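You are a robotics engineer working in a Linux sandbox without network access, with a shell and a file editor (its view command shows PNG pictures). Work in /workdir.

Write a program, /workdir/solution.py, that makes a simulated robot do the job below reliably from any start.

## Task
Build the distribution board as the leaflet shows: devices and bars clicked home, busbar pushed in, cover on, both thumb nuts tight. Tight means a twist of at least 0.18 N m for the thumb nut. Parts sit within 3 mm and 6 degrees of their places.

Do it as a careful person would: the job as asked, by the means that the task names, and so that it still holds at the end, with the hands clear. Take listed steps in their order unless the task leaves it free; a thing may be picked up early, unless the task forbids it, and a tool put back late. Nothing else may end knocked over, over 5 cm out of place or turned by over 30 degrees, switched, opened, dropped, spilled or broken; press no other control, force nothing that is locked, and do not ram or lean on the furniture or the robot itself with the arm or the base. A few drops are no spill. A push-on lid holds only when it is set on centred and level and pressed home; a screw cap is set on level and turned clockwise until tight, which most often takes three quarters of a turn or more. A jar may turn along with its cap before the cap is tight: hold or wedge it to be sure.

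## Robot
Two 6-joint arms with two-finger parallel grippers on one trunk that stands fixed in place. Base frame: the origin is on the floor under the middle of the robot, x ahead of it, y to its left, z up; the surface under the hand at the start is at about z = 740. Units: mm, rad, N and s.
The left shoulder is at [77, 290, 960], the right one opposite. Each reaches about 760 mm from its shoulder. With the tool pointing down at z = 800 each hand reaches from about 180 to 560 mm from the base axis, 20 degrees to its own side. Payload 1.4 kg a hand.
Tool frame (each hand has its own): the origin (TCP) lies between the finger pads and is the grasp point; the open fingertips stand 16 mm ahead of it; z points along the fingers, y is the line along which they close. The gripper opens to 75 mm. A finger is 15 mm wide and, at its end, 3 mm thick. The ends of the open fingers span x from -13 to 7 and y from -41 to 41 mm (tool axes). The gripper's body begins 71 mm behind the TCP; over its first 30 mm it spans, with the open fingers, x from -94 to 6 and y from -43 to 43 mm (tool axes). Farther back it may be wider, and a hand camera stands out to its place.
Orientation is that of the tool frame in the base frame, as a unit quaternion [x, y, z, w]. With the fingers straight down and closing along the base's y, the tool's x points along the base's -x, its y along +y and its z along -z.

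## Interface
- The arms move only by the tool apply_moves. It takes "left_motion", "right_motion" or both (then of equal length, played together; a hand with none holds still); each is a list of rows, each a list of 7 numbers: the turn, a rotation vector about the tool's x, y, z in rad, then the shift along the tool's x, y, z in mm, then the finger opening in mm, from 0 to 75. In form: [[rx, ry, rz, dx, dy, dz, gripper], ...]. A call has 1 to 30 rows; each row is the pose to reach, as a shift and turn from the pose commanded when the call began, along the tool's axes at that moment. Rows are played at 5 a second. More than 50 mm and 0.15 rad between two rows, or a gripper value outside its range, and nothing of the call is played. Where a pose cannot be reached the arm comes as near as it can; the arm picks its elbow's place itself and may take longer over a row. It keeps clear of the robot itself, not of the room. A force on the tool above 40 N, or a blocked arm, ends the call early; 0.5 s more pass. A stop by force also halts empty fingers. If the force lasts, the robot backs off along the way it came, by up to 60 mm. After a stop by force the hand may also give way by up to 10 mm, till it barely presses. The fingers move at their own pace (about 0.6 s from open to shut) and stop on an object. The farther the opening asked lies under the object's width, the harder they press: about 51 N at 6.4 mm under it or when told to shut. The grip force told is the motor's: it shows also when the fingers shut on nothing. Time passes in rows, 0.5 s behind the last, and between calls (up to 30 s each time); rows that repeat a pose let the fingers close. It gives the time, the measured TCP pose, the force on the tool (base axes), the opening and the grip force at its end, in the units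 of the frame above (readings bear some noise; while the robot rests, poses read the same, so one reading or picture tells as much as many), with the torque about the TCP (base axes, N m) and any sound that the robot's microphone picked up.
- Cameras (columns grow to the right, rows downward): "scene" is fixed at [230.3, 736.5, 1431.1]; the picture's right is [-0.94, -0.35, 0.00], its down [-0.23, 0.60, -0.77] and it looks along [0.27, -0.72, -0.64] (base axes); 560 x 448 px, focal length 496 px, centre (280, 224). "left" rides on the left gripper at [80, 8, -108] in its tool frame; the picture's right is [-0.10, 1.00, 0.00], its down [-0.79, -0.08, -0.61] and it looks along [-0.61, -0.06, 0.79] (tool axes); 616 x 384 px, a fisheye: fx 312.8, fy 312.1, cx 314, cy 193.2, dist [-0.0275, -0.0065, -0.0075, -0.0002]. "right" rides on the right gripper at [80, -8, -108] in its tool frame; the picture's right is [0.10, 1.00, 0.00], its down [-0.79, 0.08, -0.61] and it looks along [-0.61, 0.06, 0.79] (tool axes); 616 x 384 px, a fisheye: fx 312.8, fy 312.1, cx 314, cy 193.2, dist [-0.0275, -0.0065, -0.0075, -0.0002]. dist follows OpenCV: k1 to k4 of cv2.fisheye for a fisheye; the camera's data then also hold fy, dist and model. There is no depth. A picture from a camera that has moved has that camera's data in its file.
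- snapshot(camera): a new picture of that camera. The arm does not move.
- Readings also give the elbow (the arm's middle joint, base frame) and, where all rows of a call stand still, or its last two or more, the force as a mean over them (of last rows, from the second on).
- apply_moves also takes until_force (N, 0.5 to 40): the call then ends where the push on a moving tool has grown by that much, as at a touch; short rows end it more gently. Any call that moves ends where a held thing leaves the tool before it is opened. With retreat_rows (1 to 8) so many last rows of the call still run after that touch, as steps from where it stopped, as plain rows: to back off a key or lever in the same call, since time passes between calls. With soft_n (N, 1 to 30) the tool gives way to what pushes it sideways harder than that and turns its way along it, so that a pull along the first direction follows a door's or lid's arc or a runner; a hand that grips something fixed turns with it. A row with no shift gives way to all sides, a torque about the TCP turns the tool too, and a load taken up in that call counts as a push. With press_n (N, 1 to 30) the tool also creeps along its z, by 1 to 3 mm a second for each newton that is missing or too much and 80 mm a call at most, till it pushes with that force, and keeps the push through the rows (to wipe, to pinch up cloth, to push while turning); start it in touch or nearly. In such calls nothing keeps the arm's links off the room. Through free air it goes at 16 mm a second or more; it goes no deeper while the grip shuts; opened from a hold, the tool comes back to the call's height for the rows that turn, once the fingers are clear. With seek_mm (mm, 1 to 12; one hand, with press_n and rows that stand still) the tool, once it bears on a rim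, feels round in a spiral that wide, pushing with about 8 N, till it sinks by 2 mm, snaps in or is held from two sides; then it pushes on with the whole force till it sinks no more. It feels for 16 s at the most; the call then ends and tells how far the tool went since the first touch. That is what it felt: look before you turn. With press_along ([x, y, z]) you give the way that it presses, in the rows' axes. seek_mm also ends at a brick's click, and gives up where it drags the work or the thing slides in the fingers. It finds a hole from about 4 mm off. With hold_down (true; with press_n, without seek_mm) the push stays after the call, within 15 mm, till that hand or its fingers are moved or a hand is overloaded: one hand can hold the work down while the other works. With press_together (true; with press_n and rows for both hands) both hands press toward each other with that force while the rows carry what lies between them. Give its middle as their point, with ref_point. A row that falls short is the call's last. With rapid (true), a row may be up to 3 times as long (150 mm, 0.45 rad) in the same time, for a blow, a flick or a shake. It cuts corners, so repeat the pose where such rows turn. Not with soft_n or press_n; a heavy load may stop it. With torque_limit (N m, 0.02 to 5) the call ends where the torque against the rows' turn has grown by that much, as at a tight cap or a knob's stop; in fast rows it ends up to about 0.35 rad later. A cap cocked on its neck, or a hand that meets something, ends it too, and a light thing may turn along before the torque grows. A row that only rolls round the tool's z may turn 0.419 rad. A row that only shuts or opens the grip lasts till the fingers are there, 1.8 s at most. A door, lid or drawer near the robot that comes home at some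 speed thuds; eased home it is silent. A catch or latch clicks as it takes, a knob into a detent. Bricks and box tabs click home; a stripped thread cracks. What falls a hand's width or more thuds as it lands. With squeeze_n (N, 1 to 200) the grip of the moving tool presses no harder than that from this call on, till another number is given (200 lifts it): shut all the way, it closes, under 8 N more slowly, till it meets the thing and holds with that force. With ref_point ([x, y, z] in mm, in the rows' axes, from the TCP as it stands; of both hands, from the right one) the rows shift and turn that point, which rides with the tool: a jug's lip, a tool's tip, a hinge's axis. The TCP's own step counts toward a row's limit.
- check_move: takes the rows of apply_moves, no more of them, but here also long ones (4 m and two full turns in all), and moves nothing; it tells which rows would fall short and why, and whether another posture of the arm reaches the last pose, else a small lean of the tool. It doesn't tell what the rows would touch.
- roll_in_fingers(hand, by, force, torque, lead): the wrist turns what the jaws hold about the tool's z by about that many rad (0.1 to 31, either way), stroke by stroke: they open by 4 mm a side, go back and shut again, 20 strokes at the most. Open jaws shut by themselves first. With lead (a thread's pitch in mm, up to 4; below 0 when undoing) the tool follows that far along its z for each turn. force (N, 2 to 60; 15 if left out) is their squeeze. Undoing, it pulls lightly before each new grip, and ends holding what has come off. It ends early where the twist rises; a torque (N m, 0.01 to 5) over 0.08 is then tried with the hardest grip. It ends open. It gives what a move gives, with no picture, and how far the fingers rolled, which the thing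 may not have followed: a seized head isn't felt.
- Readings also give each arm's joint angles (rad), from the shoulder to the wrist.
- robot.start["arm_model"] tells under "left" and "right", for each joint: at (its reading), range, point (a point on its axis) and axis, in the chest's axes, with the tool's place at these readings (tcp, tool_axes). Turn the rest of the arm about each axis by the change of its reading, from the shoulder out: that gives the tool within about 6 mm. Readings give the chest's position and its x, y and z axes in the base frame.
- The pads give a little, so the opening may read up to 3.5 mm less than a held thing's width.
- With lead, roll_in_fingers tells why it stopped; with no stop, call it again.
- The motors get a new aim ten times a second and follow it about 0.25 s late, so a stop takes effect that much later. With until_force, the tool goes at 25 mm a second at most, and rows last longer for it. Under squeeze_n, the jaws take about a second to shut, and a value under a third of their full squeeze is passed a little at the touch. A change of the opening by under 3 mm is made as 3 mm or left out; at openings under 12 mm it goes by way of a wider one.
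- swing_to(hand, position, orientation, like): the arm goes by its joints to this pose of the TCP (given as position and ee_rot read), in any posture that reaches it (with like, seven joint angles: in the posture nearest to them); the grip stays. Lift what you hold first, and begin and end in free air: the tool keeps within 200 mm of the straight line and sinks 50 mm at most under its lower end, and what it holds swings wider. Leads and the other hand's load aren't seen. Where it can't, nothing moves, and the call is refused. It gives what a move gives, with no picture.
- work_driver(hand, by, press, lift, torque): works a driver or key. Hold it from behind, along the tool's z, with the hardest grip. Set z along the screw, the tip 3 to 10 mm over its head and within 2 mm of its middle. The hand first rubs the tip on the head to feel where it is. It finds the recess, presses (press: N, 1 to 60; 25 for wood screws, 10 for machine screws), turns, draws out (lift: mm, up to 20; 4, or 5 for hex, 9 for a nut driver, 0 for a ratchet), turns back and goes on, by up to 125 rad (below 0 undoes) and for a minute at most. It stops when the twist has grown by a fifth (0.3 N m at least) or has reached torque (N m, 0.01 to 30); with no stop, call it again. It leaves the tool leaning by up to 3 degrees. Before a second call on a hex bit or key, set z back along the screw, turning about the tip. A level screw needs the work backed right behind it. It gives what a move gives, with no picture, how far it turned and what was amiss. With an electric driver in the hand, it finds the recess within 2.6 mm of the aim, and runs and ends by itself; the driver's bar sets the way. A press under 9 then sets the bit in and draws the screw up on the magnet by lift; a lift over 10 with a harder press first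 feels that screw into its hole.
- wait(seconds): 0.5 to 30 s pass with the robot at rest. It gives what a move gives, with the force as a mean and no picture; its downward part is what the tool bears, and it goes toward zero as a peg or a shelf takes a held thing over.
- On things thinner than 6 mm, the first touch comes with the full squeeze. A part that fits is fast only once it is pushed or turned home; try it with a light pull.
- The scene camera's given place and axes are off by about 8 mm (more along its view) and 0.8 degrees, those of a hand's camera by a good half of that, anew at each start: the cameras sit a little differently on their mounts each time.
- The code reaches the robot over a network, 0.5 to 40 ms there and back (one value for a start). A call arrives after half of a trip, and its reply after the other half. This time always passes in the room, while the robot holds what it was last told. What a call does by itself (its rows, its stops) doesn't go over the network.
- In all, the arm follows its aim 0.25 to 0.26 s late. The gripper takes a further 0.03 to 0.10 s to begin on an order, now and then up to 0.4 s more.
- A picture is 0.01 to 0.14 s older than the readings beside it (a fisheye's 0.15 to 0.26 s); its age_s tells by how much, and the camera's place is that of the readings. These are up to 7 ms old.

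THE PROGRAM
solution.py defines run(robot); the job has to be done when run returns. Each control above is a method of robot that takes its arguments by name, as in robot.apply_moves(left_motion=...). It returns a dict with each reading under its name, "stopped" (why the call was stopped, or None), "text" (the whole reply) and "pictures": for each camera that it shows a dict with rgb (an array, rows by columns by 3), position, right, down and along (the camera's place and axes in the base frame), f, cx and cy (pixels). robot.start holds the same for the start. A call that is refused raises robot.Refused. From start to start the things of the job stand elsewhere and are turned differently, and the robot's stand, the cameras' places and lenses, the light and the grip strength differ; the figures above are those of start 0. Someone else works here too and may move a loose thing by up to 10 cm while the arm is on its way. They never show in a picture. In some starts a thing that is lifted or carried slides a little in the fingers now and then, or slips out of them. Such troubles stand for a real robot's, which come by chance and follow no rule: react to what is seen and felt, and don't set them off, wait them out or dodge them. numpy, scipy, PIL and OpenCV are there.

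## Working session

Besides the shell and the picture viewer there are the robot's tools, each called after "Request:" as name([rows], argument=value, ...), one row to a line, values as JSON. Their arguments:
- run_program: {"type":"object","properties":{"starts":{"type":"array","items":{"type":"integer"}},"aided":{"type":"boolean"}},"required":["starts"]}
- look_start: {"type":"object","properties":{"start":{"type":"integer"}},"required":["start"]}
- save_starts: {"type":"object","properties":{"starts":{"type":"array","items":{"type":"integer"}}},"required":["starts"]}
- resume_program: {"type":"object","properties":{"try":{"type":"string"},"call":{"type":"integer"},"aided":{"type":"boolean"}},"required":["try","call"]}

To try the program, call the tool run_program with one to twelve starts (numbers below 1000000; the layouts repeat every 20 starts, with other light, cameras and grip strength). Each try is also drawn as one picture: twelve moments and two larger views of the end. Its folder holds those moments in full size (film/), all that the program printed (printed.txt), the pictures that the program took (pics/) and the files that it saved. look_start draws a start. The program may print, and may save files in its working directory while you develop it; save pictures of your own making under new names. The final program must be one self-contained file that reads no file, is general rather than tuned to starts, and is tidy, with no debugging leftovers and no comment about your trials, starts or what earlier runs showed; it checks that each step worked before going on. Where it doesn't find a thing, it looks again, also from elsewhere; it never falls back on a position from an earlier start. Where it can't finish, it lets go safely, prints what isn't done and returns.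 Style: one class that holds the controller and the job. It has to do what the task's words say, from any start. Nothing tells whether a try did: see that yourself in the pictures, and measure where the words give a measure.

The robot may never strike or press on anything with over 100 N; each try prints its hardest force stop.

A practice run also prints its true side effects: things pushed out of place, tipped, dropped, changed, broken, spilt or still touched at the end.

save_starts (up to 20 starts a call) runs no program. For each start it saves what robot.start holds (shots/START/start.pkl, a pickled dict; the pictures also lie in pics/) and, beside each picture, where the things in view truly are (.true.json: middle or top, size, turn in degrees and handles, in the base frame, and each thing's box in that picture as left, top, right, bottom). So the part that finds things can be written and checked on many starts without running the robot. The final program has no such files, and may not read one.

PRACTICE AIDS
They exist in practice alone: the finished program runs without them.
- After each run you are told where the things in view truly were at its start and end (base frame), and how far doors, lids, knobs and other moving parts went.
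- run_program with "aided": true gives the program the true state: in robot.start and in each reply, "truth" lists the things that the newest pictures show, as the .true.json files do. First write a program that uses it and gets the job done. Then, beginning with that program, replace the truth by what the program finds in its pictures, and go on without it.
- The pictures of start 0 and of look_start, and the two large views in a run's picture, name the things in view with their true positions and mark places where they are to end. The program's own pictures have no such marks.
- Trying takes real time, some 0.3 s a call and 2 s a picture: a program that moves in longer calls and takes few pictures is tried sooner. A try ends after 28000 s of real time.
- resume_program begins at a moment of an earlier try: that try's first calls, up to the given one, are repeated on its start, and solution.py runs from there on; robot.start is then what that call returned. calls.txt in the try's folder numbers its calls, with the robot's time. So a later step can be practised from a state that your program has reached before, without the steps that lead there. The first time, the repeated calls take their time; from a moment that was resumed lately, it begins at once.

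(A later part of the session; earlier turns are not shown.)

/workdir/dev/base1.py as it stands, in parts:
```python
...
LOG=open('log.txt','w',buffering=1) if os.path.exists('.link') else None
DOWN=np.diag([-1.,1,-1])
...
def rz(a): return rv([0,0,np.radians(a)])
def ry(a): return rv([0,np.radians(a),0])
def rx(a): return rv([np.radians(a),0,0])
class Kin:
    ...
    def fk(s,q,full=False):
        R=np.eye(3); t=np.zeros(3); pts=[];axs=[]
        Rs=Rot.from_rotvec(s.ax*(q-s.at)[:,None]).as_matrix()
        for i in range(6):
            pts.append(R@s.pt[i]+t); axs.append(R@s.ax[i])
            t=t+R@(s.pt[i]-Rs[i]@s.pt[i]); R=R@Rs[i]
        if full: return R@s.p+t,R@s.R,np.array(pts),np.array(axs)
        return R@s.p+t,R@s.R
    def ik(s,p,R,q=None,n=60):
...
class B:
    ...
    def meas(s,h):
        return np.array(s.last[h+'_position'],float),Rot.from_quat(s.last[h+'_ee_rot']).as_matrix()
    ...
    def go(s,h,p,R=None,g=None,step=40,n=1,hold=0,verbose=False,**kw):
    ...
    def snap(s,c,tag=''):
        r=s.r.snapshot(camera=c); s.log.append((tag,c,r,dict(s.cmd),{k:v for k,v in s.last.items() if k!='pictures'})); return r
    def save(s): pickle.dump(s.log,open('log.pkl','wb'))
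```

View /workdir/tmp/a.png

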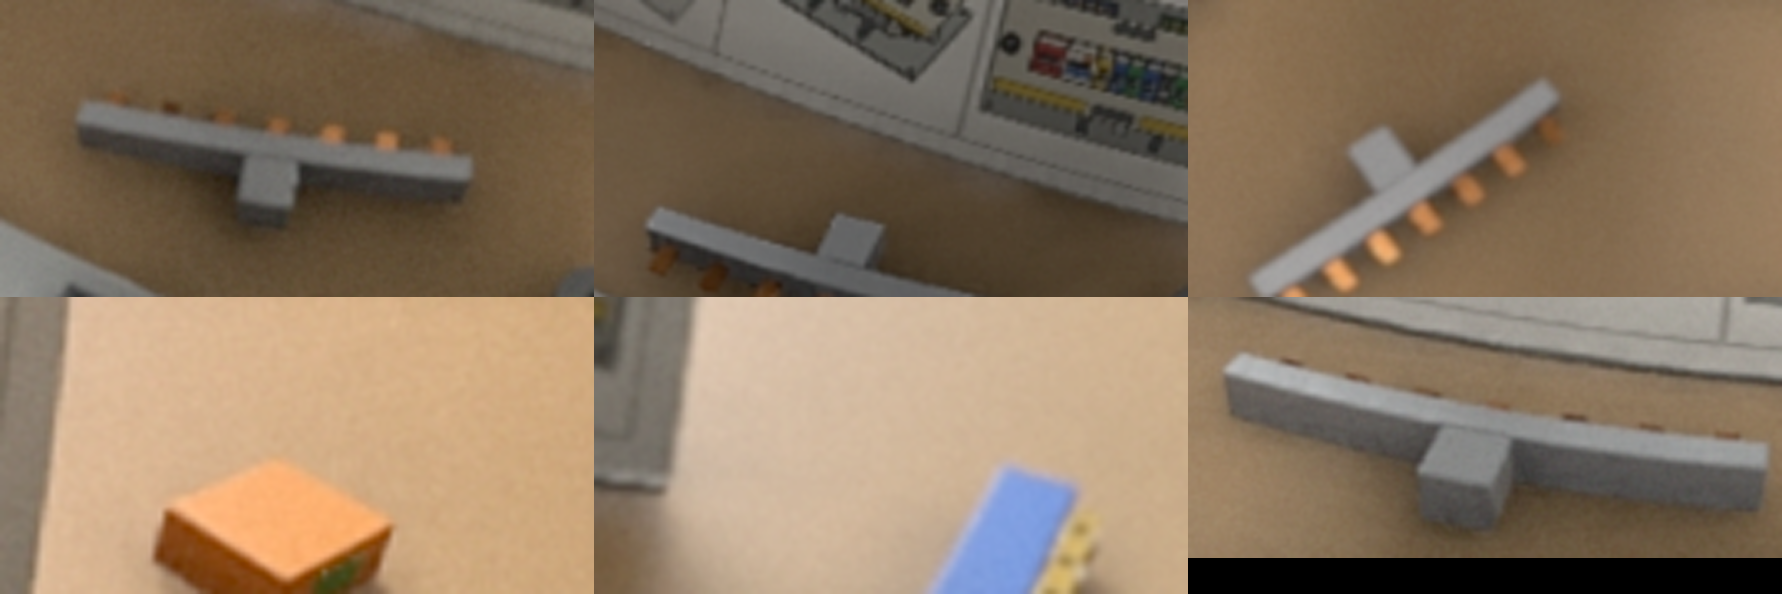

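```bash
cd /workdir; cat >> dev/base1.py <<'E'
HULL=np.array([[6,0,16],[-7,0,16],[-92,25,-65],[-92,-25,-65],[-92,45,-75],[-92,-45,-75],[0,45,-70],[0,-45,-70],[80,0,-90],[110,0,-115],[90,20,-114],[90,-20,-114],[-120,0,-166],[-44,75,-166],[-44,-75,-166]],float)
def clear(k,q,zmin):
    p,R=k.fk(q); P=HULL@R.T+p
    return P[:,2].min()>zmin and (P[:,0]-(P[:,2]-740)*0.48<660)[np.abs(P[:,1]+70)<290].all()
def goq(b,h,q,g=0,hold=2):
    k=b.kin[h]; q0=b.qc[h]; p0,R0=b.cmd[h]
    for n in range(1,200):
        P=[k.fk(q0+(q-q0)*i/n) for i in range(n+1)]
        if all(np.linalg.norm(a[0]-c[0])<45 and Rot.from_matrix(a[1].T@c[1]).magnitude()<0.14 for a,c in zip(P,P[1:])): break
    P=P[1:]+[P[-1]]*hold
    for i in range(0,len(P),16):
        p0,R0=b.cmd[h]
        rows=[[*map(float,Rot.from_matrix(R0.T@R).as_rotvec()),*map(float,R0.T@(p-p0)),float(g)] for p,R in P[i:i+16]]
        b.last=b.r.apply_moves(**{h+'_motion':rows}); b.cmd[h]=P[i:i+16][-1]
    b.qc[h]=q; b.grip[h]=g
    pm,Rm=b.meas(h); print(h,'q',q,'dq',(b.q(h)-q)*1000,'err',pm-b.cmd[h][0],'F',b.last[h+'_ft_force'],b.last['stopped'],b.last['clock'],file=LOG)
def viewq(b,h,T,dist,rng,zmin,maxtilt=55,yaw=None):
    k=b.kin[h]
    for _ in range(300):
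        R=rz(rng.uniform(-150,150) if yaw is None else yaw+rng.uniform(-25,25))@ry(-rng.uniform(-30,maxtilt))@rx(rng.uniform(-25,25))@DOWN
        a=np.radians(rng.uniform(15,24)); d=np.array([-np.sin(a),0,np.cos(a)])
        p=np.array(T)-R@(d*dist*rng.uniform(0.9,1.2))-R@np.array([80,0,-108.])
        q,e=k.ik(p,R,n=25)
        if e>0.2 or np.min(np.r_[q-k.rng[:,0],k.rng[:,1]-q])<0.1 or q[2]<0.25 or p[0]<200: continue
        if all(clear(k,b.qc[h]+(q-b.qc[h])*t,zmin) for t in np.linspace(0.1,1,10)): return q
E
cat dev/base1.py > solution.py; cat >> solution.py <<'E'
def run(robot):
    b=B(robot); rng=np.random.default_rng(1)
    b.go('left',[280,420,1000],DOWN,0); b.go('right',[280,-420,1000],DOWN,0)
    b.qc={h:b.kin[h].ik(*b.cmd[h])[0] for h in b.cmd}; home=dict(b.qc)
    for h in ('right','left'):
        for i in range(20):
            q=viewq(b,h,[495+rng.uniform(-30,30),-50+rng.uniform(-70,70),750],rng.uniform(190,330),rng,835)
            if q is not None: goq(b,h,q); b.snap(h,'board')
        for t in robot.start['truth']:
            c=t['centre']
            if (c[1]>0)!=(h=='left') or t['name']=='thumb nut' or (t['name']=='circuit breaker' and c[0]>420): continue
            for yaw in (-70,0,70):
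                q=viewq(b,h,c,260 if 'cover' in t['name'] else 160,rng,830 if h=='left' else 815,yaw=yaw)
                if q is not None: goq(b,h,q); b.snap(h,t['name'])
        goq(b,h,home[h])
    b.save()
E
```

```text
(no output)
```

Request:
run_program(starts=[1,5,18,19], aided=true)

```text
start 1: the program ran to its end; ended at 191 s after 118 calls; force stops 0; side effects: none; picture: runs/007_start1/film.png
truly, at the start (base frame, mm): comb busbar middle [292.0, -39.0, 747.0], turned 146.0 degrees; board cover middle [523.0, -412.0, 751.0], turned -160.0 degrees; main switch middle [684.0, 323.0, 758.0], turned -112.0 degrees; earth leakage breaker middle [590.0, 214.0, 777.0], turned -97.0 degrees; circuit breaker middle [552.0, 362.0, 777.0], turned -67.0 degrees; circuit breaker middle [639.0, 74.0, 777.0], turned -110.0 degrees; circuit breaker middle [477.0, 216.0, 777.0], turned -115.0 degrees; circuit breaker middle [340.0, 339.0, 777.0], turned -77.0 degrees; circuit breaker middle [448.0, 305.0, 777.0], turned -68.0 degrees; circuit breaker middle [552.0, 282.0, 777.0], turned -91.0 degrees; arrester socket middle [331.0, 94.0, 749.0], turned 105.0 degrees; end stop middle [591.0, -231.0, 745.0], turned -13.0 degrees; arrester cartridge middle [259.0, -182.0, 747.0], turned 148.0 degrees; neutral bar middle [613.0, -71.0, 747.0], turned -101.0 degrees; earth bar middle [399.0, 212.0, 747.0], turned -84.0 degrees; thumb nut middle [331.0, -239.0, 746.0], turned -105.0 degrees
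truly, at the end (base frame, mm): comb busbar middle [292.0, -39.0, 747.0], turned 146.0 degrees; board cover middle [523.0, -412.0, 751.0], turned -160.0 degrees; main switch middle [684.0, 323.0, 758.0], turned -112.0 degrees; earth leakage breaker middle [590.0, 214.0, 777.0], turned -97.0 degrees; circuit breaker middle [552.0, 362.0, 777.0], turned -67.0 degrees; circuit breaker middle [639.0, 74.0, 777.0], turned -110.0 degrees; circuit breaker middle [477.0, 216.0, 777.0], turned -115.0 degrees; circuit breaker middle [340.0, 339.0, 777.0], turned -77.0 degrees; circuit breaker middle [448.0, 305.0, 777.0], turned -68.0 degrees; circuit breaker middle [552.0, 282.0, 777.0], turned -91.0 degrees; arrester socket middle [331.0, 94.0, 749.0], turned 105.0 degrees; end stop middle [591.0, -231.0, 745.0], turned -13.0 degrees; arrester cartridge middle [259.0, -182.0, 747.0], turned 148.0 degrees; neutral bar middle [613.0, -71.0, 747.0], turned -101.0 degrees; earth bar middle [399.0, 212.0, 747.0], turned -84.0 degrees; thumb nut middle [331.0, -239.0, 746.0], turned -105.0 degrees

start 5: the program ran to its end; ended at 181 s after 107 calls; force stops 0; side effects: none; picture: runs/007_start5/film.png
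truly, at the start (base frame, mm): comb busbar middle [330.0, -195.0, 747.0], turned -178.0 degrees; board cover middle [550.0, -487.0, 751.0], turned -169.0 degrees; main switch middle [263.0, 238.0, 758.0], turned -148.0 degrees; earth leakage breaker middle [334.0, 378.0, 758.0], turned 95.0 degrees; circuit breaker middle [541.0, 323.0, 777.0], turned -67.0 degrees; circuit breaker middle [496.0, 123.0, 777.0], turned -105.0 degrees; circuit breaker middle [376.0, 164.0, 777.0], turned -58.0 degrees; circuit breaker middle [518.0, 191.0, 777.0], turned -84.0 degrees; circuit breaker middle [437.0, 237.0, 777.0], turned -105.0 degrees; circuit breaker middle [621.0, 207.0, 777.0], turned -88.0 degrees; arrester socket middle [716.0, -308.0, 749.0], turned 174.0 degrees; end stop middle [313.0, -378.0, 745.0], turned -116.0 degrees; arrester cartridge middle [321.0, -85.0, 747.0], turned 64.0 degrees; neutral bar middle [633.0, 107.0, 747.0], turned 93.0 degrees; earth bar middle [627.0, 283.0, 747.0], turned 86.0 degrees; thumb nut middle [633.0, -180.0, 746.0], turned -66.0 degrees
truly, at the end (base frame, mm): comb busbar middle [330.0, -195.0, 747.0], turned -178.0 degrees; board cover middle [550.0, -487.0, 751.0], turned -169.0 degrees; main switch middle [263.0, 238.0, 758.0], turned -148.0 degrees; earth leakage breaker middle [334.0, 378.0, 758.0], turned 95.0 degrees; circuit breaker middle [541.0, 323.0, 777.0], turned -67.0 degrees; circuit breaker middle [496.0, 123.0, 777.0], turned -105.0 degrees; circuit breaker middle [376.0, 164.0, 777.0], turned -58.0 degrees; circuit breaker middle [518.0, 191.0, 777.0], turned -84.0 degrees; circuit breaker middle [437.0, 237.0, 777.0], turned -105.0 degrees; circuit breaker middle [621.0, 207.0, 777.0], turned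 -88.0 degrees; arrester socket middle [716.0, -308.0, 749.0], turned 174.0 degrees; end stop middle [313.0, -378.0, 745.0], turned -116.0 degrees; arrester cartridge middle [321.0, -85.0, 747.0], turned 64.0 degrees; neutral bar middle [633.0, 107.0, 747.0], turned 93.0 degrees; earth bar middle [627.0, 283.0, 747.0], turned 86.0 degrees; thumb nut middle [633.0, -180.0, 746.0], turned -66.0 degrees

start 18: the program ran to its end; ended at 170 s after 106 calls; force stops 0; side effects: none; picture: runs/007_start18/film.png
truly, at the start (base frame, mm): comb busbar middle [584.0, -251.0, 747.0], turned 44.0 degrees; board cover middle [439.0, -427.0, 751.0], turned 12.0 degrees; main switch middle [335.0, 62.0, 758.0], turned 133.0 degrees; earth leakage breaker middle [295.0, 236.0, 758.0], turned 53.0 degrees; circuit breaker middle [580.0, 268.0, 777.0], turned -91.0 degrees; circuit breaker middle [541.0, 131.0, 777.0], turned -123.0 degrees; circuit breaker middle [446.0, 121.0, 777.0], turned -119.0 degrees; circuit breaker middle [448.0, 322.0, 777.0], turned -101.0 degrees; circuit breaker middle [417.0, 240.0, 777.0], turned -117.0 degrees; circuit breaker middle [601.0, 184.0, 777.0], turned -90.0 degrees; arrester socket middle [312.0, -69.0, 749.0], turned -119.0 degrees; end stop middle [262.0, -176.0, 745.0], turned -144.0 degrees; arrester cartridge middle [380.0, -270.0, 747.0], turned -173.0 degrees; neutral bar middle [693.0, -245.0, 747.0], turned -179.0 degrees; earth bar middle [677.0, 320.0, 747.0], turned -31.0 degrees; thumb nut middle [354.0, -180.0, 746.0], turned -87.0 degrees
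truly, at the end (base frame, mm): comb busbar middle [584.0, -251.0, 747.0], turned 44.0 degrees; board cover middle [439.0, -427.0, 751.0], turned 12.0 degrees; main switch middle [335.0, 62.0, 758.0], turned 133.0 degrees; earth leakage breaker middle [295.0, 236.0, 758.0], turned 53.0 degrees; circuit breaker middle [580.0, 268.0, 777.0], turned -91.0 degrees; circuit breaker middle [541.0, 131.0, 777.0], turned -123.0 degrees; circuit breaker middle [446.0, 121.0, 777.0], turned -119.0 degrees; circuit breaker middle [448.0, 322.0, 777.0], turned -101.0 degrees; circuit breaker middle [417.0, 240.0, 777.0], turned -117.0 degrees; circuit breaker middle [601.0, 184.0, 777.0], turned -90.0 degrees; arrester socket middle [312.0, -69.0, 749.0], turned -119.0 degrees; end stop middle [262.0, -176.0, 745.0], turned -144.0 degrees; arrester cartridge middle [380.0, -270.0, 747.0], turned -173.0 degrees; earth bar middle [677.0, 320.0, 747.0], turned -31.0 degrees; thumb nut middle [354.0, -180.0, 746.0], turned -87.0 degrees; thumb nut middle [436.0, -258.0, 746.0], turned -160.0 degrees

start 19: the program ran to its end; ended at 176 s after 109 calls; force stops 0; side effects: none; picture: runs/007_start19/film.png
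truly, at the start (base frame, mm): comb busbar middle [357.0, -91.0, 747.0], turned 136.0 degrees; board cover middle [443.0, -417.0, 751.0], turned -2.0 degrees; main switch middle [320.0, 33.0, 758.0], turned 165.0 degrees; earth leakage breaker middle [641.0, 61.0, 777.0], turned 1.0 degrees; circuit breaker middle [554.0, 227.0, 777.0], turned -112.0 degrees; circuit breaker middle [545.0, 159.0, 777.0], turned -102.0 degrees; circuit breaker middle [444.0, 154.0, 777.0], turned -100.0 degrees; circuit breaker middle [460.0, 359.0, 777.0], turned -126.0 degrees; circuit breaker middle [331.0, 288.0, 777.0], turned -116.0 degrees; circuit breaker middle [557.0, 325.0, 777.0], turned -110.0 degrees; arrester socket middle [379.0, -184.0, 749.0], turned -141.0 degrees; end stop middle [272.0, -212.0, 745.0], turned 71.0 degrees; arrester cartridge middle [635.0, -23.0, 747.0], turned 24.0 degrees; neutral bar middle [621.0, -193.0, 747.0], turned 52.0 degrees; earth bar middle [644.0, 344.0, 747.0], turned 99.0 degrees; thumb nut middle [443.0, -270.0, 746.0], turned 32.0 degrees
truly, at the end (base frame, mm): comb busbar middle [357.0, -91.0, 747.0], turned 136.0 degrees; board cover middle [443.0, -417.0, 751.0], turned -2.0 degrees; main switch middle [320.0, 33.0, 758.0], turned 165.0 degrees; earth leakage breaker middle [641.0, 61.0, 777.0], turned 1.0 degrees; circuit breaker middle [554.0, 227.0, 777.0], turned -112.0 degrees; circuit breaker middle [545.0, 159.0, 777.0], turned -102.0 degrees; circuit breaker middle [444.0, 154.0, 777.0], turned -100.0 degrees; circuit breaker middle [460.0, 359.0, 777.0], turned -126.0 degrees; circuit breaker middle [331.0, 288.0, 777.0], turned -116.0 degrees; circuit breaker middle [557.0, 325.0, 777.0], turned -110.0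 degrees; arrester socket middle [379.0, -184.0, 749.0], turned -141.0 degrees; end stop middle [272.0, -212.0, 745.0], turned 71.0 degrees; arrester cartridge middle [635.0, -23.0, 747.0], turned 24.0 degrees; neutral bar middle [621.0, -193.0, 747.0], turned 52.0 degrees; earth bar middle [644.0, 344.0, 747.0], turned 99.0 degrees; thumb nut middle [443.0, -270.0, 746.0], turned 32.0 degrees
```

```bash
cd /workdir; ls runs | tail -4; head -12 runs/007_start1/log.txt | cut -c1-170; grep -v None runs/007*/log.txt | head; wc -l runs/007*/log.txt; df -h /workdir | tail -1
```

```text
007_start1
007_start18
007_start19
007_start5
left go [ 280  420 1000] err [-0.1  1.6 -0.9] [0.   0.11 0.23] F [1.2, 0.9, 0.4] w 0.0 stop None t 1.4
right go [ 280 -420 1000] err [-1.6 -2.2 -0.4] [-0.57  0.    0.  ] F [-1.7, 0.1, -0.2] w 0.0 stop None t 3.7
right q [ 0.88  1.22  0.51  1.35  2.   -0.76] dq [ -0.34 -18.66  29.66 -16.82  -6.64   3.1 ] err [-1.12  0.33  1.08] F [-0.6, -0.5, -0.1] None 8.4
right q [0.43 0.88 0.98 1.1  1.59 1.07] dq [ 0.03  4.41  5.48 -4.05  1.16 -3.93] err [-0.84 -0.38 -3.43] F [1.0, 0.1, 1.2] None 13.2
right q [ 0.46  0.35  2.    0.13  1.4  -0.08] dq [-1.35  6.25 -3.19  2.6   3.39  4.24] err [ 0.47 -0.76 -1.79] F [0.2, -0.4, -0.3] None 16.2
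right q [0.12 0.75 1.42 1.04 1.04 1.95] dq [ 1.46 -4.28  5.53 -3.95  3.02  0.44] err [-0.7   0.17  0.31] F [-1.1, -0.2, -0.4] None 21.7
right q [0.78 0.81 0.82 1.34 1.85 1.33] dq [-0.69 -6.4  11.23 -4.6  -4.57  5.32] err [-0.5  -0.38  0.1 ] F [-0.7, -0.9, 0.3] None 25.0
right q [0.43 0.66 1.43 0.76 1.49 1.68] dq [ 1.56  7.25  1.3   2.34  1.42 -2.36] err [-1.38 -0.72 -3.24] F [0.6, 0.9, -0.2] None 27.2
right q [ 0.57  0.93  0.96  1.08  1.33 -1.55] dq [ -1.77 -10.98  12.21  -9.38   2.49   7.59] err [ 0.5  -1.09  2.17] F [-1.4, -0.6, 0.5] None 33.4
right q [ 0.31  0.65  1.41  0.93  1.05 -1.8 ] dq [-1.99  6.05 -0.65  1.92  4.07  0.6 ] err [-0.43 -1.64 -2.76] F [-0.1, -0.6, -0.6] None 34.9
right q [0.77 0.92 0.93 1.28 2.12 1.25] dq [-3.37 -3.5  -0.83  0.24 -6.02 -5.14] err [ 0.73 -0.47  2.05] F [0.3, -1.0, -0.4] None 40.6
right q [0.37 0.84 1.12 1.03 1.44 1.07] dq [ 0.22  5.86 -3.15  4.    2.93  2.91] err [-0.44 -0.44 -1.92] F [-0.1, 0.4, 0.0] None 42.8
   53 runs/007_start1/log.txt
   50 runs/007_start18/log.txt
   51 runs/007_start19/log.txt
   48 runs/007_start5/log.txt
  202 total
/dev/vda        252G  1.9G   80G   3% /
```

```bash
cd /workdir && ls -la . src dev runs tmp | head -120 && wc -l src/* dev/*
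```

```text
.:
total 48
drwxr-xr-x  9 agent agent 4096 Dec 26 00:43 .
drwxr-xr-x 22 root  root  4096 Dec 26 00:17 ..
drwxr-xr-x  2 agent agent 4096 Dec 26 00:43 dev
drwxr-xr-x  2 agent agent 4096 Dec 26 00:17 pics
drwxr-xr-x 16 agent agent 4096 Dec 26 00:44 runs
drwxr-xr-x 22 agent agent 4096 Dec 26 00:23 shots
-rw-r--r--  1 agent agent 6037 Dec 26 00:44 solution.py
drwxr-xr-x  2 agent agent 4096 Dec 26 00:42 src
drwxr-xr-x  3 agent agent 4096 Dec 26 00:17 start0
drwxr-xr-x  2 agent agent 4096 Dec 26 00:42 tmp

dev:
total 52
drwxr-xr-x 2 agent agent 4096 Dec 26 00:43 .
drwxr-xr-x 9 agent agent 4096 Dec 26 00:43 ..
-rw-r--r-- 1 agent agent 1834 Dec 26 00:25 base0.py
-rw-r--r-- 1 agent agent 5171 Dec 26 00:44 base1.py
-rw-r--r-- 1 agent agent 1550 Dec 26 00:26 cam.py
-rw-r--r-- 1 agent agent  626 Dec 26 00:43 fb2.py
-rw-r--r-- 1 agent agent 1463 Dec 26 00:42 fitboard.py
-rw-r--r-- 1 agent agent 1359 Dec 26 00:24 kin.py
-rw-r--r-- 1 agent agent  568 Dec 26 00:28 leaf.py
-rw-r--r-- 1 agent agent 4899 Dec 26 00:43 lib.py
-rw-r--r-- 1 agent agent  547 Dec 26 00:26 mont.py

runs:
total 64
drwxr-xr-x 16 agent agent 4096 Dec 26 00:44 .
drwxr-xr-x  9 agent agent 4096 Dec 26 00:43 ..
drwxr-xr-x  4 agent agent 4096 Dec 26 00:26 002_start0
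drwxr-xr-x  4 agent agent 4096 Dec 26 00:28 003_start0
drwxr-xr-x  4 agent agent 4096 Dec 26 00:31 004_start0
drwxr-xr-x  4 agent agent 4096 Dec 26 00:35 005_start1
drwxr-xr-x  4 agent agent 4096 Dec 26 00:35 005_start2
drwxr-xr-x  4 agent agent 4096 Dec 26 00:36 005_start21
drwxr-xr-x  4 agent agent 4096 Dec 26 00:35 005_start3
drwxr-xr-x  4 agent agent 4096 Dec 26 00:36 005_start4
drwxr-xr-x  4 agent agent 4096 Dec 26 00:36 005_start9
drwxr-xr-x  4 agent agent 4096 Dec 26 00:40 006_start3
drwxr-xr-x  4 agent agent 4096 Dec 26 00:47 007_start1
drwxr-xr-x  4 agent agent 4096 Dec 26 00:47 007_start18
drwxr-xr-x  4 agent agent 4096 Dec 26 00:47 007_start19
drwxr-xr-x  4 agent agent 4096 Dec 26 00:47 007_start5

src:
total 32
drwxr-xr-x 2 agent agent 4096 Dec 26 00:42 .
drwxr-xr-x 9 agent agent 4096 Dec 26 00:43 ..
-rw-r--r-- 1 agent agent 6667 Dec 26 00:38 a_geom.py
-rw-r--r-- 1 agent agent  423 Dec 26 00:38 b_models.py
-rw-r--r-- 1 agent agent 8568 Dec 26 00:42 c_vision.py

tmp:
total 22260
drwxr-xr-x 2 agent agent    4096 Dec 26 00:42 .
drwxr-xr-x 9 agent agent    4096 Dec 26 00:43 ..
-rw-r--r-- 1 agent agent    1418 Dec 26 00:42 B004.pkl
-rw-r--r-- 1 agent agent     278 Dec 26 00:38 C3.pkl
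-rw-r--r-- 1 agent agent  683596 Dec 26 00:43 a.png
-rw-r--r-- 1 agent agent 1292920 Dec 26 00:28 leaf0.png
-rw-r--r-- 1 agent agent 1297069 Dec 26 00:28 leaf1.png
-rw-r--r-- 1 agent agent 1002704 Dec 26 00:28 leaf10.png
-rw-r--r-- 1 agent agent 1031182 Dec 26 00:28 leaf11.png
-rw-r--r-- 1 agent agent 1421858 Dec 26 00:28 leaf2.png
-rw-r--r-- 1 agent agent 1413067 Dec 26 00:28 leaf3.png
-rw-r--r-- 1 agent agent 1109221 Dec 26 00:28 leaf4.png
-rw-r--r-- 1 agent agent 1178699 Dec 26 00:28 leaf5.png
-rw-r--r-- 1 agent agent 1180375 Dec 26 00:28 leaf6.png
-rw-r--r-- 1 agent agent 1257653 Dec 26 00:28 leaf7.png
-rw-r--r-- 1 agent agent 1271147 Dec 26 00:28 leaf8.png
-rw-r--r-- 1 agent agent 1392668 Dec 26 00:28 leaf9.png
-rw-r--r-- 1 agent agent 2163550 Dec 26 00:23 m0.png
-rw-r--r-- 1 agent agent 2250071 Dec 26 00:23 m12.png
-rw-r--r-- 1 agent agent  779971 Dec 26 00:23 m18.png
-rw-r--r-- 1 agent agent 2019302 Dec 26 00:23 m6.png
  161 src/a_geom.py
    7 src/b_models.py
  159 src/c_vision.py
   33 dev/base0.py
   89 dev/base1.py
   32 dev/cam.py
   12 dev/fb2.py
   23 dev/fitboard.py
   27 dev/kin.py
   13 dev/leaf.py
   78 dev/lib.py
   11 dev/mont.py
  645 total
```

```bash
cd /workdir && cat src/a_geom.py src/b_models.py src/c_vision.py
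```

```text
import itertools
from types import SimpleNamespace as Record

import cv2
import numpy as np
from scipy import ndimage
from scipy.spatial.transform import Rotation

# ---------------------------------------------------------------- poses (4 x 4, mm)

X, Y, Z = np.eye(3)


def turn(axis, degrees):
    """Pose that turns about an axis through the origin."""
    return twist(np.r_[0, 0, 0, np.radians(degrees) * np.asarray(axis, float)])


def shift(x=0.0, y=0.0, z=0.0):
    pose = np.eye(4)
    pose[:3, 3] = x, y, z
    return pose


def twist(step):
    """Pose from a shift followed by a rotation vector."""
    pose = shift(*step[:3])
    pose[:3, :3] = cv2.Rodrigues(np.array(step[3:], float))[0]
    return pose


def untwist(pose):
    return np.r_[pose[:3, 3], Rotation.from_matrix(pose[:3, :3]).as_rotvec()]


def inverse(pose):
    back = np.eye(4)
    back[:3, :3] = pose[:3, :3].T
    back[:3, 3] = -pose[:3, :3].T @ pose[:3, 3]
    return back


def carry(pose, points):
    return np.asarray(points, float) @ pose[:3, :3].T + pose[:3, 3]


def apart(one, other):
    """Distance in mm and angle in degrees between two poses."""
    cosine = (np.trace(one[:3, :3].T @ other[:3, :3]) - 1) / 2
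    return np.linalg.norm(one[:3, 3] - other[:3, 3]), np.degrees(np.arccos(np.clip(cosine, -1, 1)))


def unit(vectors):
    return vectors / (np.linalg.norm(vectors, axis=-1, keepdims=True) + 1e-12)


# ---------------------------------------------------------------- fisheye lens


def lens_of(picture):
    return Record(focal=np.array([picture["f"], picture["fy"]]), centre=np.array([picture["cx"], picture["cy"]]),
                  dist=np.array(picture["dist"]), size=picture["rgb"].shape[1::-1])


def bend(lens, angle):
    square = angle * angle
    k = lens.dist
    return 1 + square * (k[0] + square * (k[1] + square * (k[2] + square * k[3])))


def project(lens, points):
    """Pixels of points that are given in the camera's frame."""
    radius = np.hypot(points[..., 0], points[..., 1]) + 1e-9
    angle = np.minimum(np.arctan2(radius, points[..., 2]), 1.35)
    return points[..., :2] * (angle * bend(lens, angle) / radius)[..., None] * lens.focal + lens.centre - 0.5


def rays(lens, pixels):
    """Directions in the camera's frame of pixels."""
    flat = (np.asarray(pixels, float) + 0.5 - lens.centre) / lens.focal
    radius = np.linalg.norm(flat, axis=-1) + 1e-9
    angle = radius
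    for _ in range(6):
        angle = np.minimum(radius / bend(lens, angle), 1.35)
    return np.concatenate([flat * (np.sin(angle) / radius)[..., None], np.cos(angle)[..., None]], -1)


# ---------------------------------------------------------------- shapes made of painted boxes


def box(paint, x, y, z, pose=None):
    """A box from its ranges; a single number stands for a range around zero."""
    ranges = np.array([r if np.iterable(r) else (-r, r) for r in (x, y, z)], float)
    frame = (np.eye(4) if pose is None else pose) @ shift(*ranges.mean(1))
    return [(paint, frame, np.abs(ranges[:, 1] - ranges[:, 0]) / 2)]


def prism(paint, sides, radius, z, pose=None):
    """A regular prism along z with the given corner radius, as crossed boxes."""
    pose = np.eye(4) if pose is None else pose
    half = np.pi / sides
    return [piece for k in range(sides // 2) for piece in
            box(paint, radius * np.cos(half), radius * np.sin(half), z, pose @ turn(Z, 360 * k / sides))]


def shape(pieces, spacing=2.0):
    """Collects boxes and samples the creases and paint borders of their union."""
    form = Record(paint=np.array([PAINTS.index(p[0]) for p in pieces]), half=np.array([p[2] for p in pieces]),
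                  centre=np.array([p[1][:3, 3] for p in pieces]), axes=np.array([p[1][:3, :3] for p in pieces]))
    samples = []
    for index, (_, frame, half) in enumerate(pieces):
        for along, one, other in itertools.product(range(3), (-1, 1), (-1, 1)):
            if half[along] < 0.6:
                continue
            count = max(1, int(2 * half[along] / spacing))
            a, b = (along + 1) % 3, (along + 2) % 3
            corner = frame[:3, 3] + one * half[a] * frame[:3, a] + other * half[b] * frame[:3, b]
            for step in ((np.arange(count) + 0.5) / count * 2 - 1) * half[along]:
                samples.append([corner + step * frame[:3, along], frame[:3, along], one * frame[:3, a],
                                other * frame[:3, b], [index, a * 2 + (one > 0), b * 2 + (other > 0)]])
    samples = np.array(samples)
    point, _, a, b = samples[:, :4].transpose(1, 0, 2)
    inner, side_a, side_b, outer = (paint_at(form, point + 0.02 * (i * a + j * b))
                                    for i, j in ((-1, -1), (1, -1), (-1, 1), (1, 1)))
    flat = (outer < 0) & (((side_a == inner) & (side_b < 0)) | ((side_b == inner) & (side_a < 0)))
    buried = (side_a >= 0) & (side_b >= 0) & (outer >= 0)
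    samples = samples[~flat & ~buried]
    _, first = np.unique(np.round(samples[:, 0] / 0.7), axis=0, return_index=True)
    form.points, form.tangents, form.source = samples[first, 0], samples[first, 1], samples[first, 4].astype(int)
    corners = np.array(list(itertools.product((-1, 1), repeat=3)))
    form.corners = (np.einsum("bij,bkj->bki", form.axes, corners * form.half[:, None]) + form.centre[:, None])
    form.low, form.high = form.corners.min((0, 1)), form.corners.max((0, 1))
    return form


def gaps(form, points):
    """Signed distances of points (rows) to each box (columns)."""
    local = np.abs(np.einsum("nbi,bij->nbj", points[:, None] - form.centre, form.axes)) - form.half
    return np.linalg.norm(np.maximum(local, 0), axis=2) + np.minimum(local.max(2), 0)


def paint_at(form, points):
    inside = gaps(form, points) < 0
    last = inside.shape[1] - 1 - inside[:, ::-1].argmax(1)
    return np.where(inside.any(1), form.paint[last], -1)


def cast(form, pose, directions):
    """Range, paint and normal where rays from the origin first meet a shape at a pose."""
    axes = (pose[:3, :3] @ form.axes).astype(np.float32)
    start = -np.einsum("bi,bij->jb", carry(pose, form.centre), axes).astype(np.float32)[:, None]
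    slope = directions.astype(np.float32) @ axes.transpose(2, 1, 0)
    slope[np.abs(slope) < 1e-7] = 1e-7
    middle, reach = -start / slope, form.half.T.astype(np.float32)[:, None] / np.abs(slope)
    entry = middle - reach
    near = entry.max(0)
    near[(near > (middle + reach).min(0)) | (near < 0)] = np.inf
    rows, hit = np.arange(len(directions)), near.argmin(1)
    face = entry[:, rows, hit].argmax(0)
    normal = -np.sign(slope[face, rows, hit])[:, None] * axes[hit, :, face]
    return near[rows, hit], form.paint[hit], normal
COLOURS = {
    "table": (185, 135, 90), "plate": (170, 173, 172), "steel": (190, 190, 190), "slate": (75, 75, 76),
    "grey": (135, 135, 136), "black": (48, 47, 46), "white": (225, 220, 208), "red": (190, 42, 38),
    "blue": (48, 85, 175), "green": (45, 135, 60), "yellow": (215, 175, 40), "orange": (235, 120, 35),
    "brown": (120, 68, 42), "brass": (195, 150, 60), "copper": (190, 105, 55),
}
PAINTS = list(COLOURS)
# ---------------------------------------------------------------- the gripper, in the tool frame

FINGER_FRONT = 6.5
FINGER = np.array([[16, -7, 1.8], [5, -16, 3.5], [-10, -28, 5.7], [-28, -40, 13.6], [-48, -58, 22.4],
                   [-65, -92, 23.5]])  # sections: z, rear x, thickness


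def finger_sections(opening, side):
    return np.array([[(x, side * (opening / 2 + y), z) for x in (rear, FINGER_FRONT) for y in (0, thick)]
                     for z, rear, thick in FINGER])


def gripper_mask(lens, mount, opening):
    """Pixels that show neither the gripper nor the dark rim of the lens."""
    hidden = np.zeros(lens.size[::-1], np.uint8)
    lumps = [[(x, y + d, z) for x in (-90, -40, 0) for d in (0, 11) for z in (-62, -100)] for y in range(-44, 44, 11)]
    lumps.append([(x, y - opening / 2, z) for x in (-12, 7) for y in (-23, 0, 36) for z in (-58, -75)])
    for side in (-1, 1):
        sections = finger_sections(opening, side)
        lumps += [np.vstack(pair) for pair in zip(sections, sections[1:])]
    for lump in lumps:
        pixels = project(lens, carry(inverse(mount), lump))
        cv2.fillConvexPoly(hidden, cv2.convexHull(np.round(pixels).astype(np.int32)), 1)
    rim = np.ones_like(hidden)
    cv2.circle(rim, tuple(int(c) for c in lens.centre), int(lens.focal[0] * 0.985), 0, -1)
    return cv2.dilate(hidden | rim, np.ones((5, 5), np.uint8), borderValue=1) == 0


# ---------------------------------------------------------------- colours and edges


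def tones(rgb):
    """Log brightness and two log colour ratios."""
    red, green, blue = np.moveaxis(np.log(np.asarray(rgb, np.float32) + 14), -1, 0)
    return np.stack([(red + green + blue) / 3, 2 * (red - green), 1.2 * (red + green - 2 * blue) / 2], -1)


PAINT_TONES = tones([COLOURS[name] for name in PAINTS])


def sample(image, pixels):
    pixels = np.asarray(pixels, np.float32)
    flat = pixels.reshape(-1, 2)
    padded = np.vstack([flat, np.zeros((-len(flat) % 1024, 2), np.float32)]).reshape(-1, 1024, 2)
    values = cv2.remap(image, padded, None, cv2.INTER_LINEAR, borderMode=cv2.BORDER_REPLICATE)
    return values.reshape(padded.size // 2, -1)[:len(flat)].reshape(pixels.shape[:-1] + image.shape[2:])


def in_sight(view, pixels):
    column, row = np.round(np.moveaxis(pixels, -1, 0)).astype(int)
    return view.clear[np.clip(row, 0, view.clear.shape[0] - 1), np.clip(column, 0, view.clear.shape[1] - 1)]


def cast_scene(scene, directions):
    """Like cast, for a list of (shape, pose in the camera's frame); rays that miss get the table's paint."""
    count = len(directions)
    reach, paint, normal = np.full(count, np.inf), np.zeros(count, int), np.zeros((count, 3))
    owner = np.full(count, -1)
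    for index, (form, pose) in enumerate(scene):
        middle = carry(pose, (form.low + form.high) / 2)
        aimed = np.flatnonzero(np.linalg.norm(np.cross(directions, middle), axis=1)
                               < np.linalg.norm(form.high - form.low) / 2)
        if len(aimed):
            near, colour, facing = cast(form, pose, directions[aimed])
            first = near < reach[aimed]
            rows = aimed[first]
            reach[rows], paint[rows], normal[rows], owner[rows] = near[first], colour[first], facing[first], index
    return reach, paint, normal, owner


def visible_edges(view, form, pose, others=(), spacing=3.0):
    """The edge samples of a shape that the view should show, with the contrast to expect across them."""
    points = carry(pose, form.points)
    pixels = project(view.lens, points)
    ahead = project(view.lens, points + form.tangents @ pose[:3, :3].T) - pixels
    length = np.linalg.norm(ahead, axis=1)
    across = unit(ahead)[:, ::-1] * (1, -1)
    keep = np.flatnonzero(in_sight(view, pixels) & (length * np.linalg.norm(points, axis=1) > 90))
    offsets = np.array([-2.2, -0.3, 0.3, 2.2])
    cells = np.c_[np.round(pixels[keep] / spacing), form.source[keep]].astype(int)
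    keep = keep[np.unique(cells @ np.array([1, 1 << 10, 1 << 20, 1 << 28, 1 << 31]), return_index=True)[1]]
    if not len(keep):
        return Record(index=keep, across=np.zeros((0, 2)), contrast=np.zeros((0, 3)), trust=np.zeros(0))
    probes = pixels[keep, None] + offsets[:, None] * across[keep, None]
    reach, paint, normal, owner = (v.reshape(len(keep), 4, *v.shape[1:]) for v in
                                   cast_scene([(form, pose), *others], rays(view.lens, probes).reshape(-1, 3)))
    distance = np.linalg.norm(points[keep], axis=1)

    def alike(i, j):
        return (paint[:, i] == paint[:, j]) & ((normal[:, i] * normal[:, j]).sum(1) > 0.7) & (owner[:, i] == owner[:, j])

    close = np.abs(reach[:, 1:3] - distance[:, None]) < 0.012 * distance[:, None] + 0.5
    shown = close.any(1) & (reach[:, 1:3].min(1) > 0.975 * distance - 1) & ~alike(1, 2)
    painted = paint[:, 1] != paint[:, 2]
    wide = np.where(painted, (paint[:, 0] == paint[:, 1]) & (paint[:, 2] == paint[:, 3]), alike(0, 1) & alike(2, 3))
    shown &= wide & in_sight(view, probes).all(1)
    contrast = PAINT_TONES[paint[:, 2]] - PAINT_TONES[paint[:, 1]]
    trust = np.where(np.linalg.norm(contrast, axis=1) > 0.3, 1.0, 0.5)
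    return Record(index=keep[shown], across=across[keep[shown]], contrast=contrast[shown], trust=trust[shown])


def edge_strength(step, contrast):
    """How well changes of tone fit the expected contrasts."""
    light, hue = contrast[..., 0], np.linalg.norm(contrast[..., 1:], axis=-1)
    along = (step[..., 1:] * unit(contrast[..., 1:])).sum(-1)
    bright = np.where(np.abs(light) > 0.6, np.maximum(step[..., 0] * np.sign(light), 0),
                      np.abs(step[..., 0]) * np.where(hue > 0.45, 0.5, 0.8))
    return np.where(hue > 0.45, np.maximum(along + np.minimum(bright, np.maximum(3 * along + 0.1, 0)), 0),
                    bright * np.exp(-np.linalg.norm(step[..., 1:], axis=-1) ** 2 / (0.1 + 2 * hue + bright) ** 2))


def find_edges(view, pixels, across, contrast, reach):
    """Offsets along the normals to the best fitting edges of the picture, and their strengths from 0 to 1."""
    steps = np.arange(-reach - 1.5, reach + 1.6, 0.5)
    line = pixels[:, None] + steps[:, None] * across[:, None]
    along = across[:, None, ::-1] * (1.2, -1.2)
    profile = (sample(view.smooth, line) + sample(view.smooth, line + along) + sample(view.smooth, line - along)) / 3
    tone = tones(profile)
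    strength = edge_strength(tone[:, 4:] - tone[:, :-4], contrast[:, None]) * in_sight(view, line[:, 2:-2])
    steps = steps[3:-3]
    peak = (strength[:, 1:-1] >= strength[:, :-2]) & (strength[:, 1:-1] > strength[:, 2:])
    merit = peak * strength[:, 1:-1] / (strength[:, 1:-1] + 0.25) * np.exp(-0.5 * (steps / reach) ** 2)
    best, rows = merit.argmax(1), np.arange(len(pixels))
    found = strength[rows, best + 1] * (merit[rows, best] > 0)
    # The place of the edge is taken from the plain colours, where blur is symmetric.
    change = profile[:, 4:] - profile[:, :-4]
    slope = np.maximum((change * unit(change[rows, best + 1])[:, None]).sum(-1), 0)
    window = np.clip(best[:, None] + 1 + np.arange(-3, 4), 0, slope.shape[1] - 1)
    weight = slope[rows[:, None], window]
    weight = np.maximum(weight - 0.5 * weight.max(1, keepdims=True), 0) + 1e-6
    offset = (weight * (window - 1)).sum(1) / weight.sum(1) * 0.5 + steps[0]
    return offset, found ** 2 / (found ** 2 + 0.08 ** 2)


def pixel_slopes(lens, points, across):
    """Change of the pixels along their normals per shift (mm) and turn (rad) of points in the camera's frame."""
    here = project(lens, points)
    slide = np.stack([((project(lens, points + 0.05 * axis) - here) * across).sum(1) / 0.05 for axis in (X, Y, Z)], 1)
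    return np.c_[slide, np.cross(points, slide)]


def adjoint(pose):
    """Turns a small shift and turn in a pose's own frame into one in the outer frame."""
    matrix = np.kron(np.eye(2), pose[:3, :3])
    matrix[:3, 3:] = np.cross(pose[:3, 3], pose[:3, :3].T).T
    return matrix


def edge_terms(view, form, pose, edges, reach):
    """Slopes (per step in the shape's own frame), offsets and weights that pull a shape onto the picture's edges."""
    if len(edges.index) < 3:
        return np.zeros((0, 6)), np.zeros(0), np.zeros(0)
    points = carry(pose, form.points[edges.index])
    offset, strength = find_edges(view, project(view.lens, points), edges.across, edges.contrast, reach)
    return pixel_slopes(view.lens, points, edges.across) @ adjoint(pose), offset, strength * edges.trust


def robust(miss, scale):
    return 1 / (1 + (miss / scale) ** 2) ** 2
```

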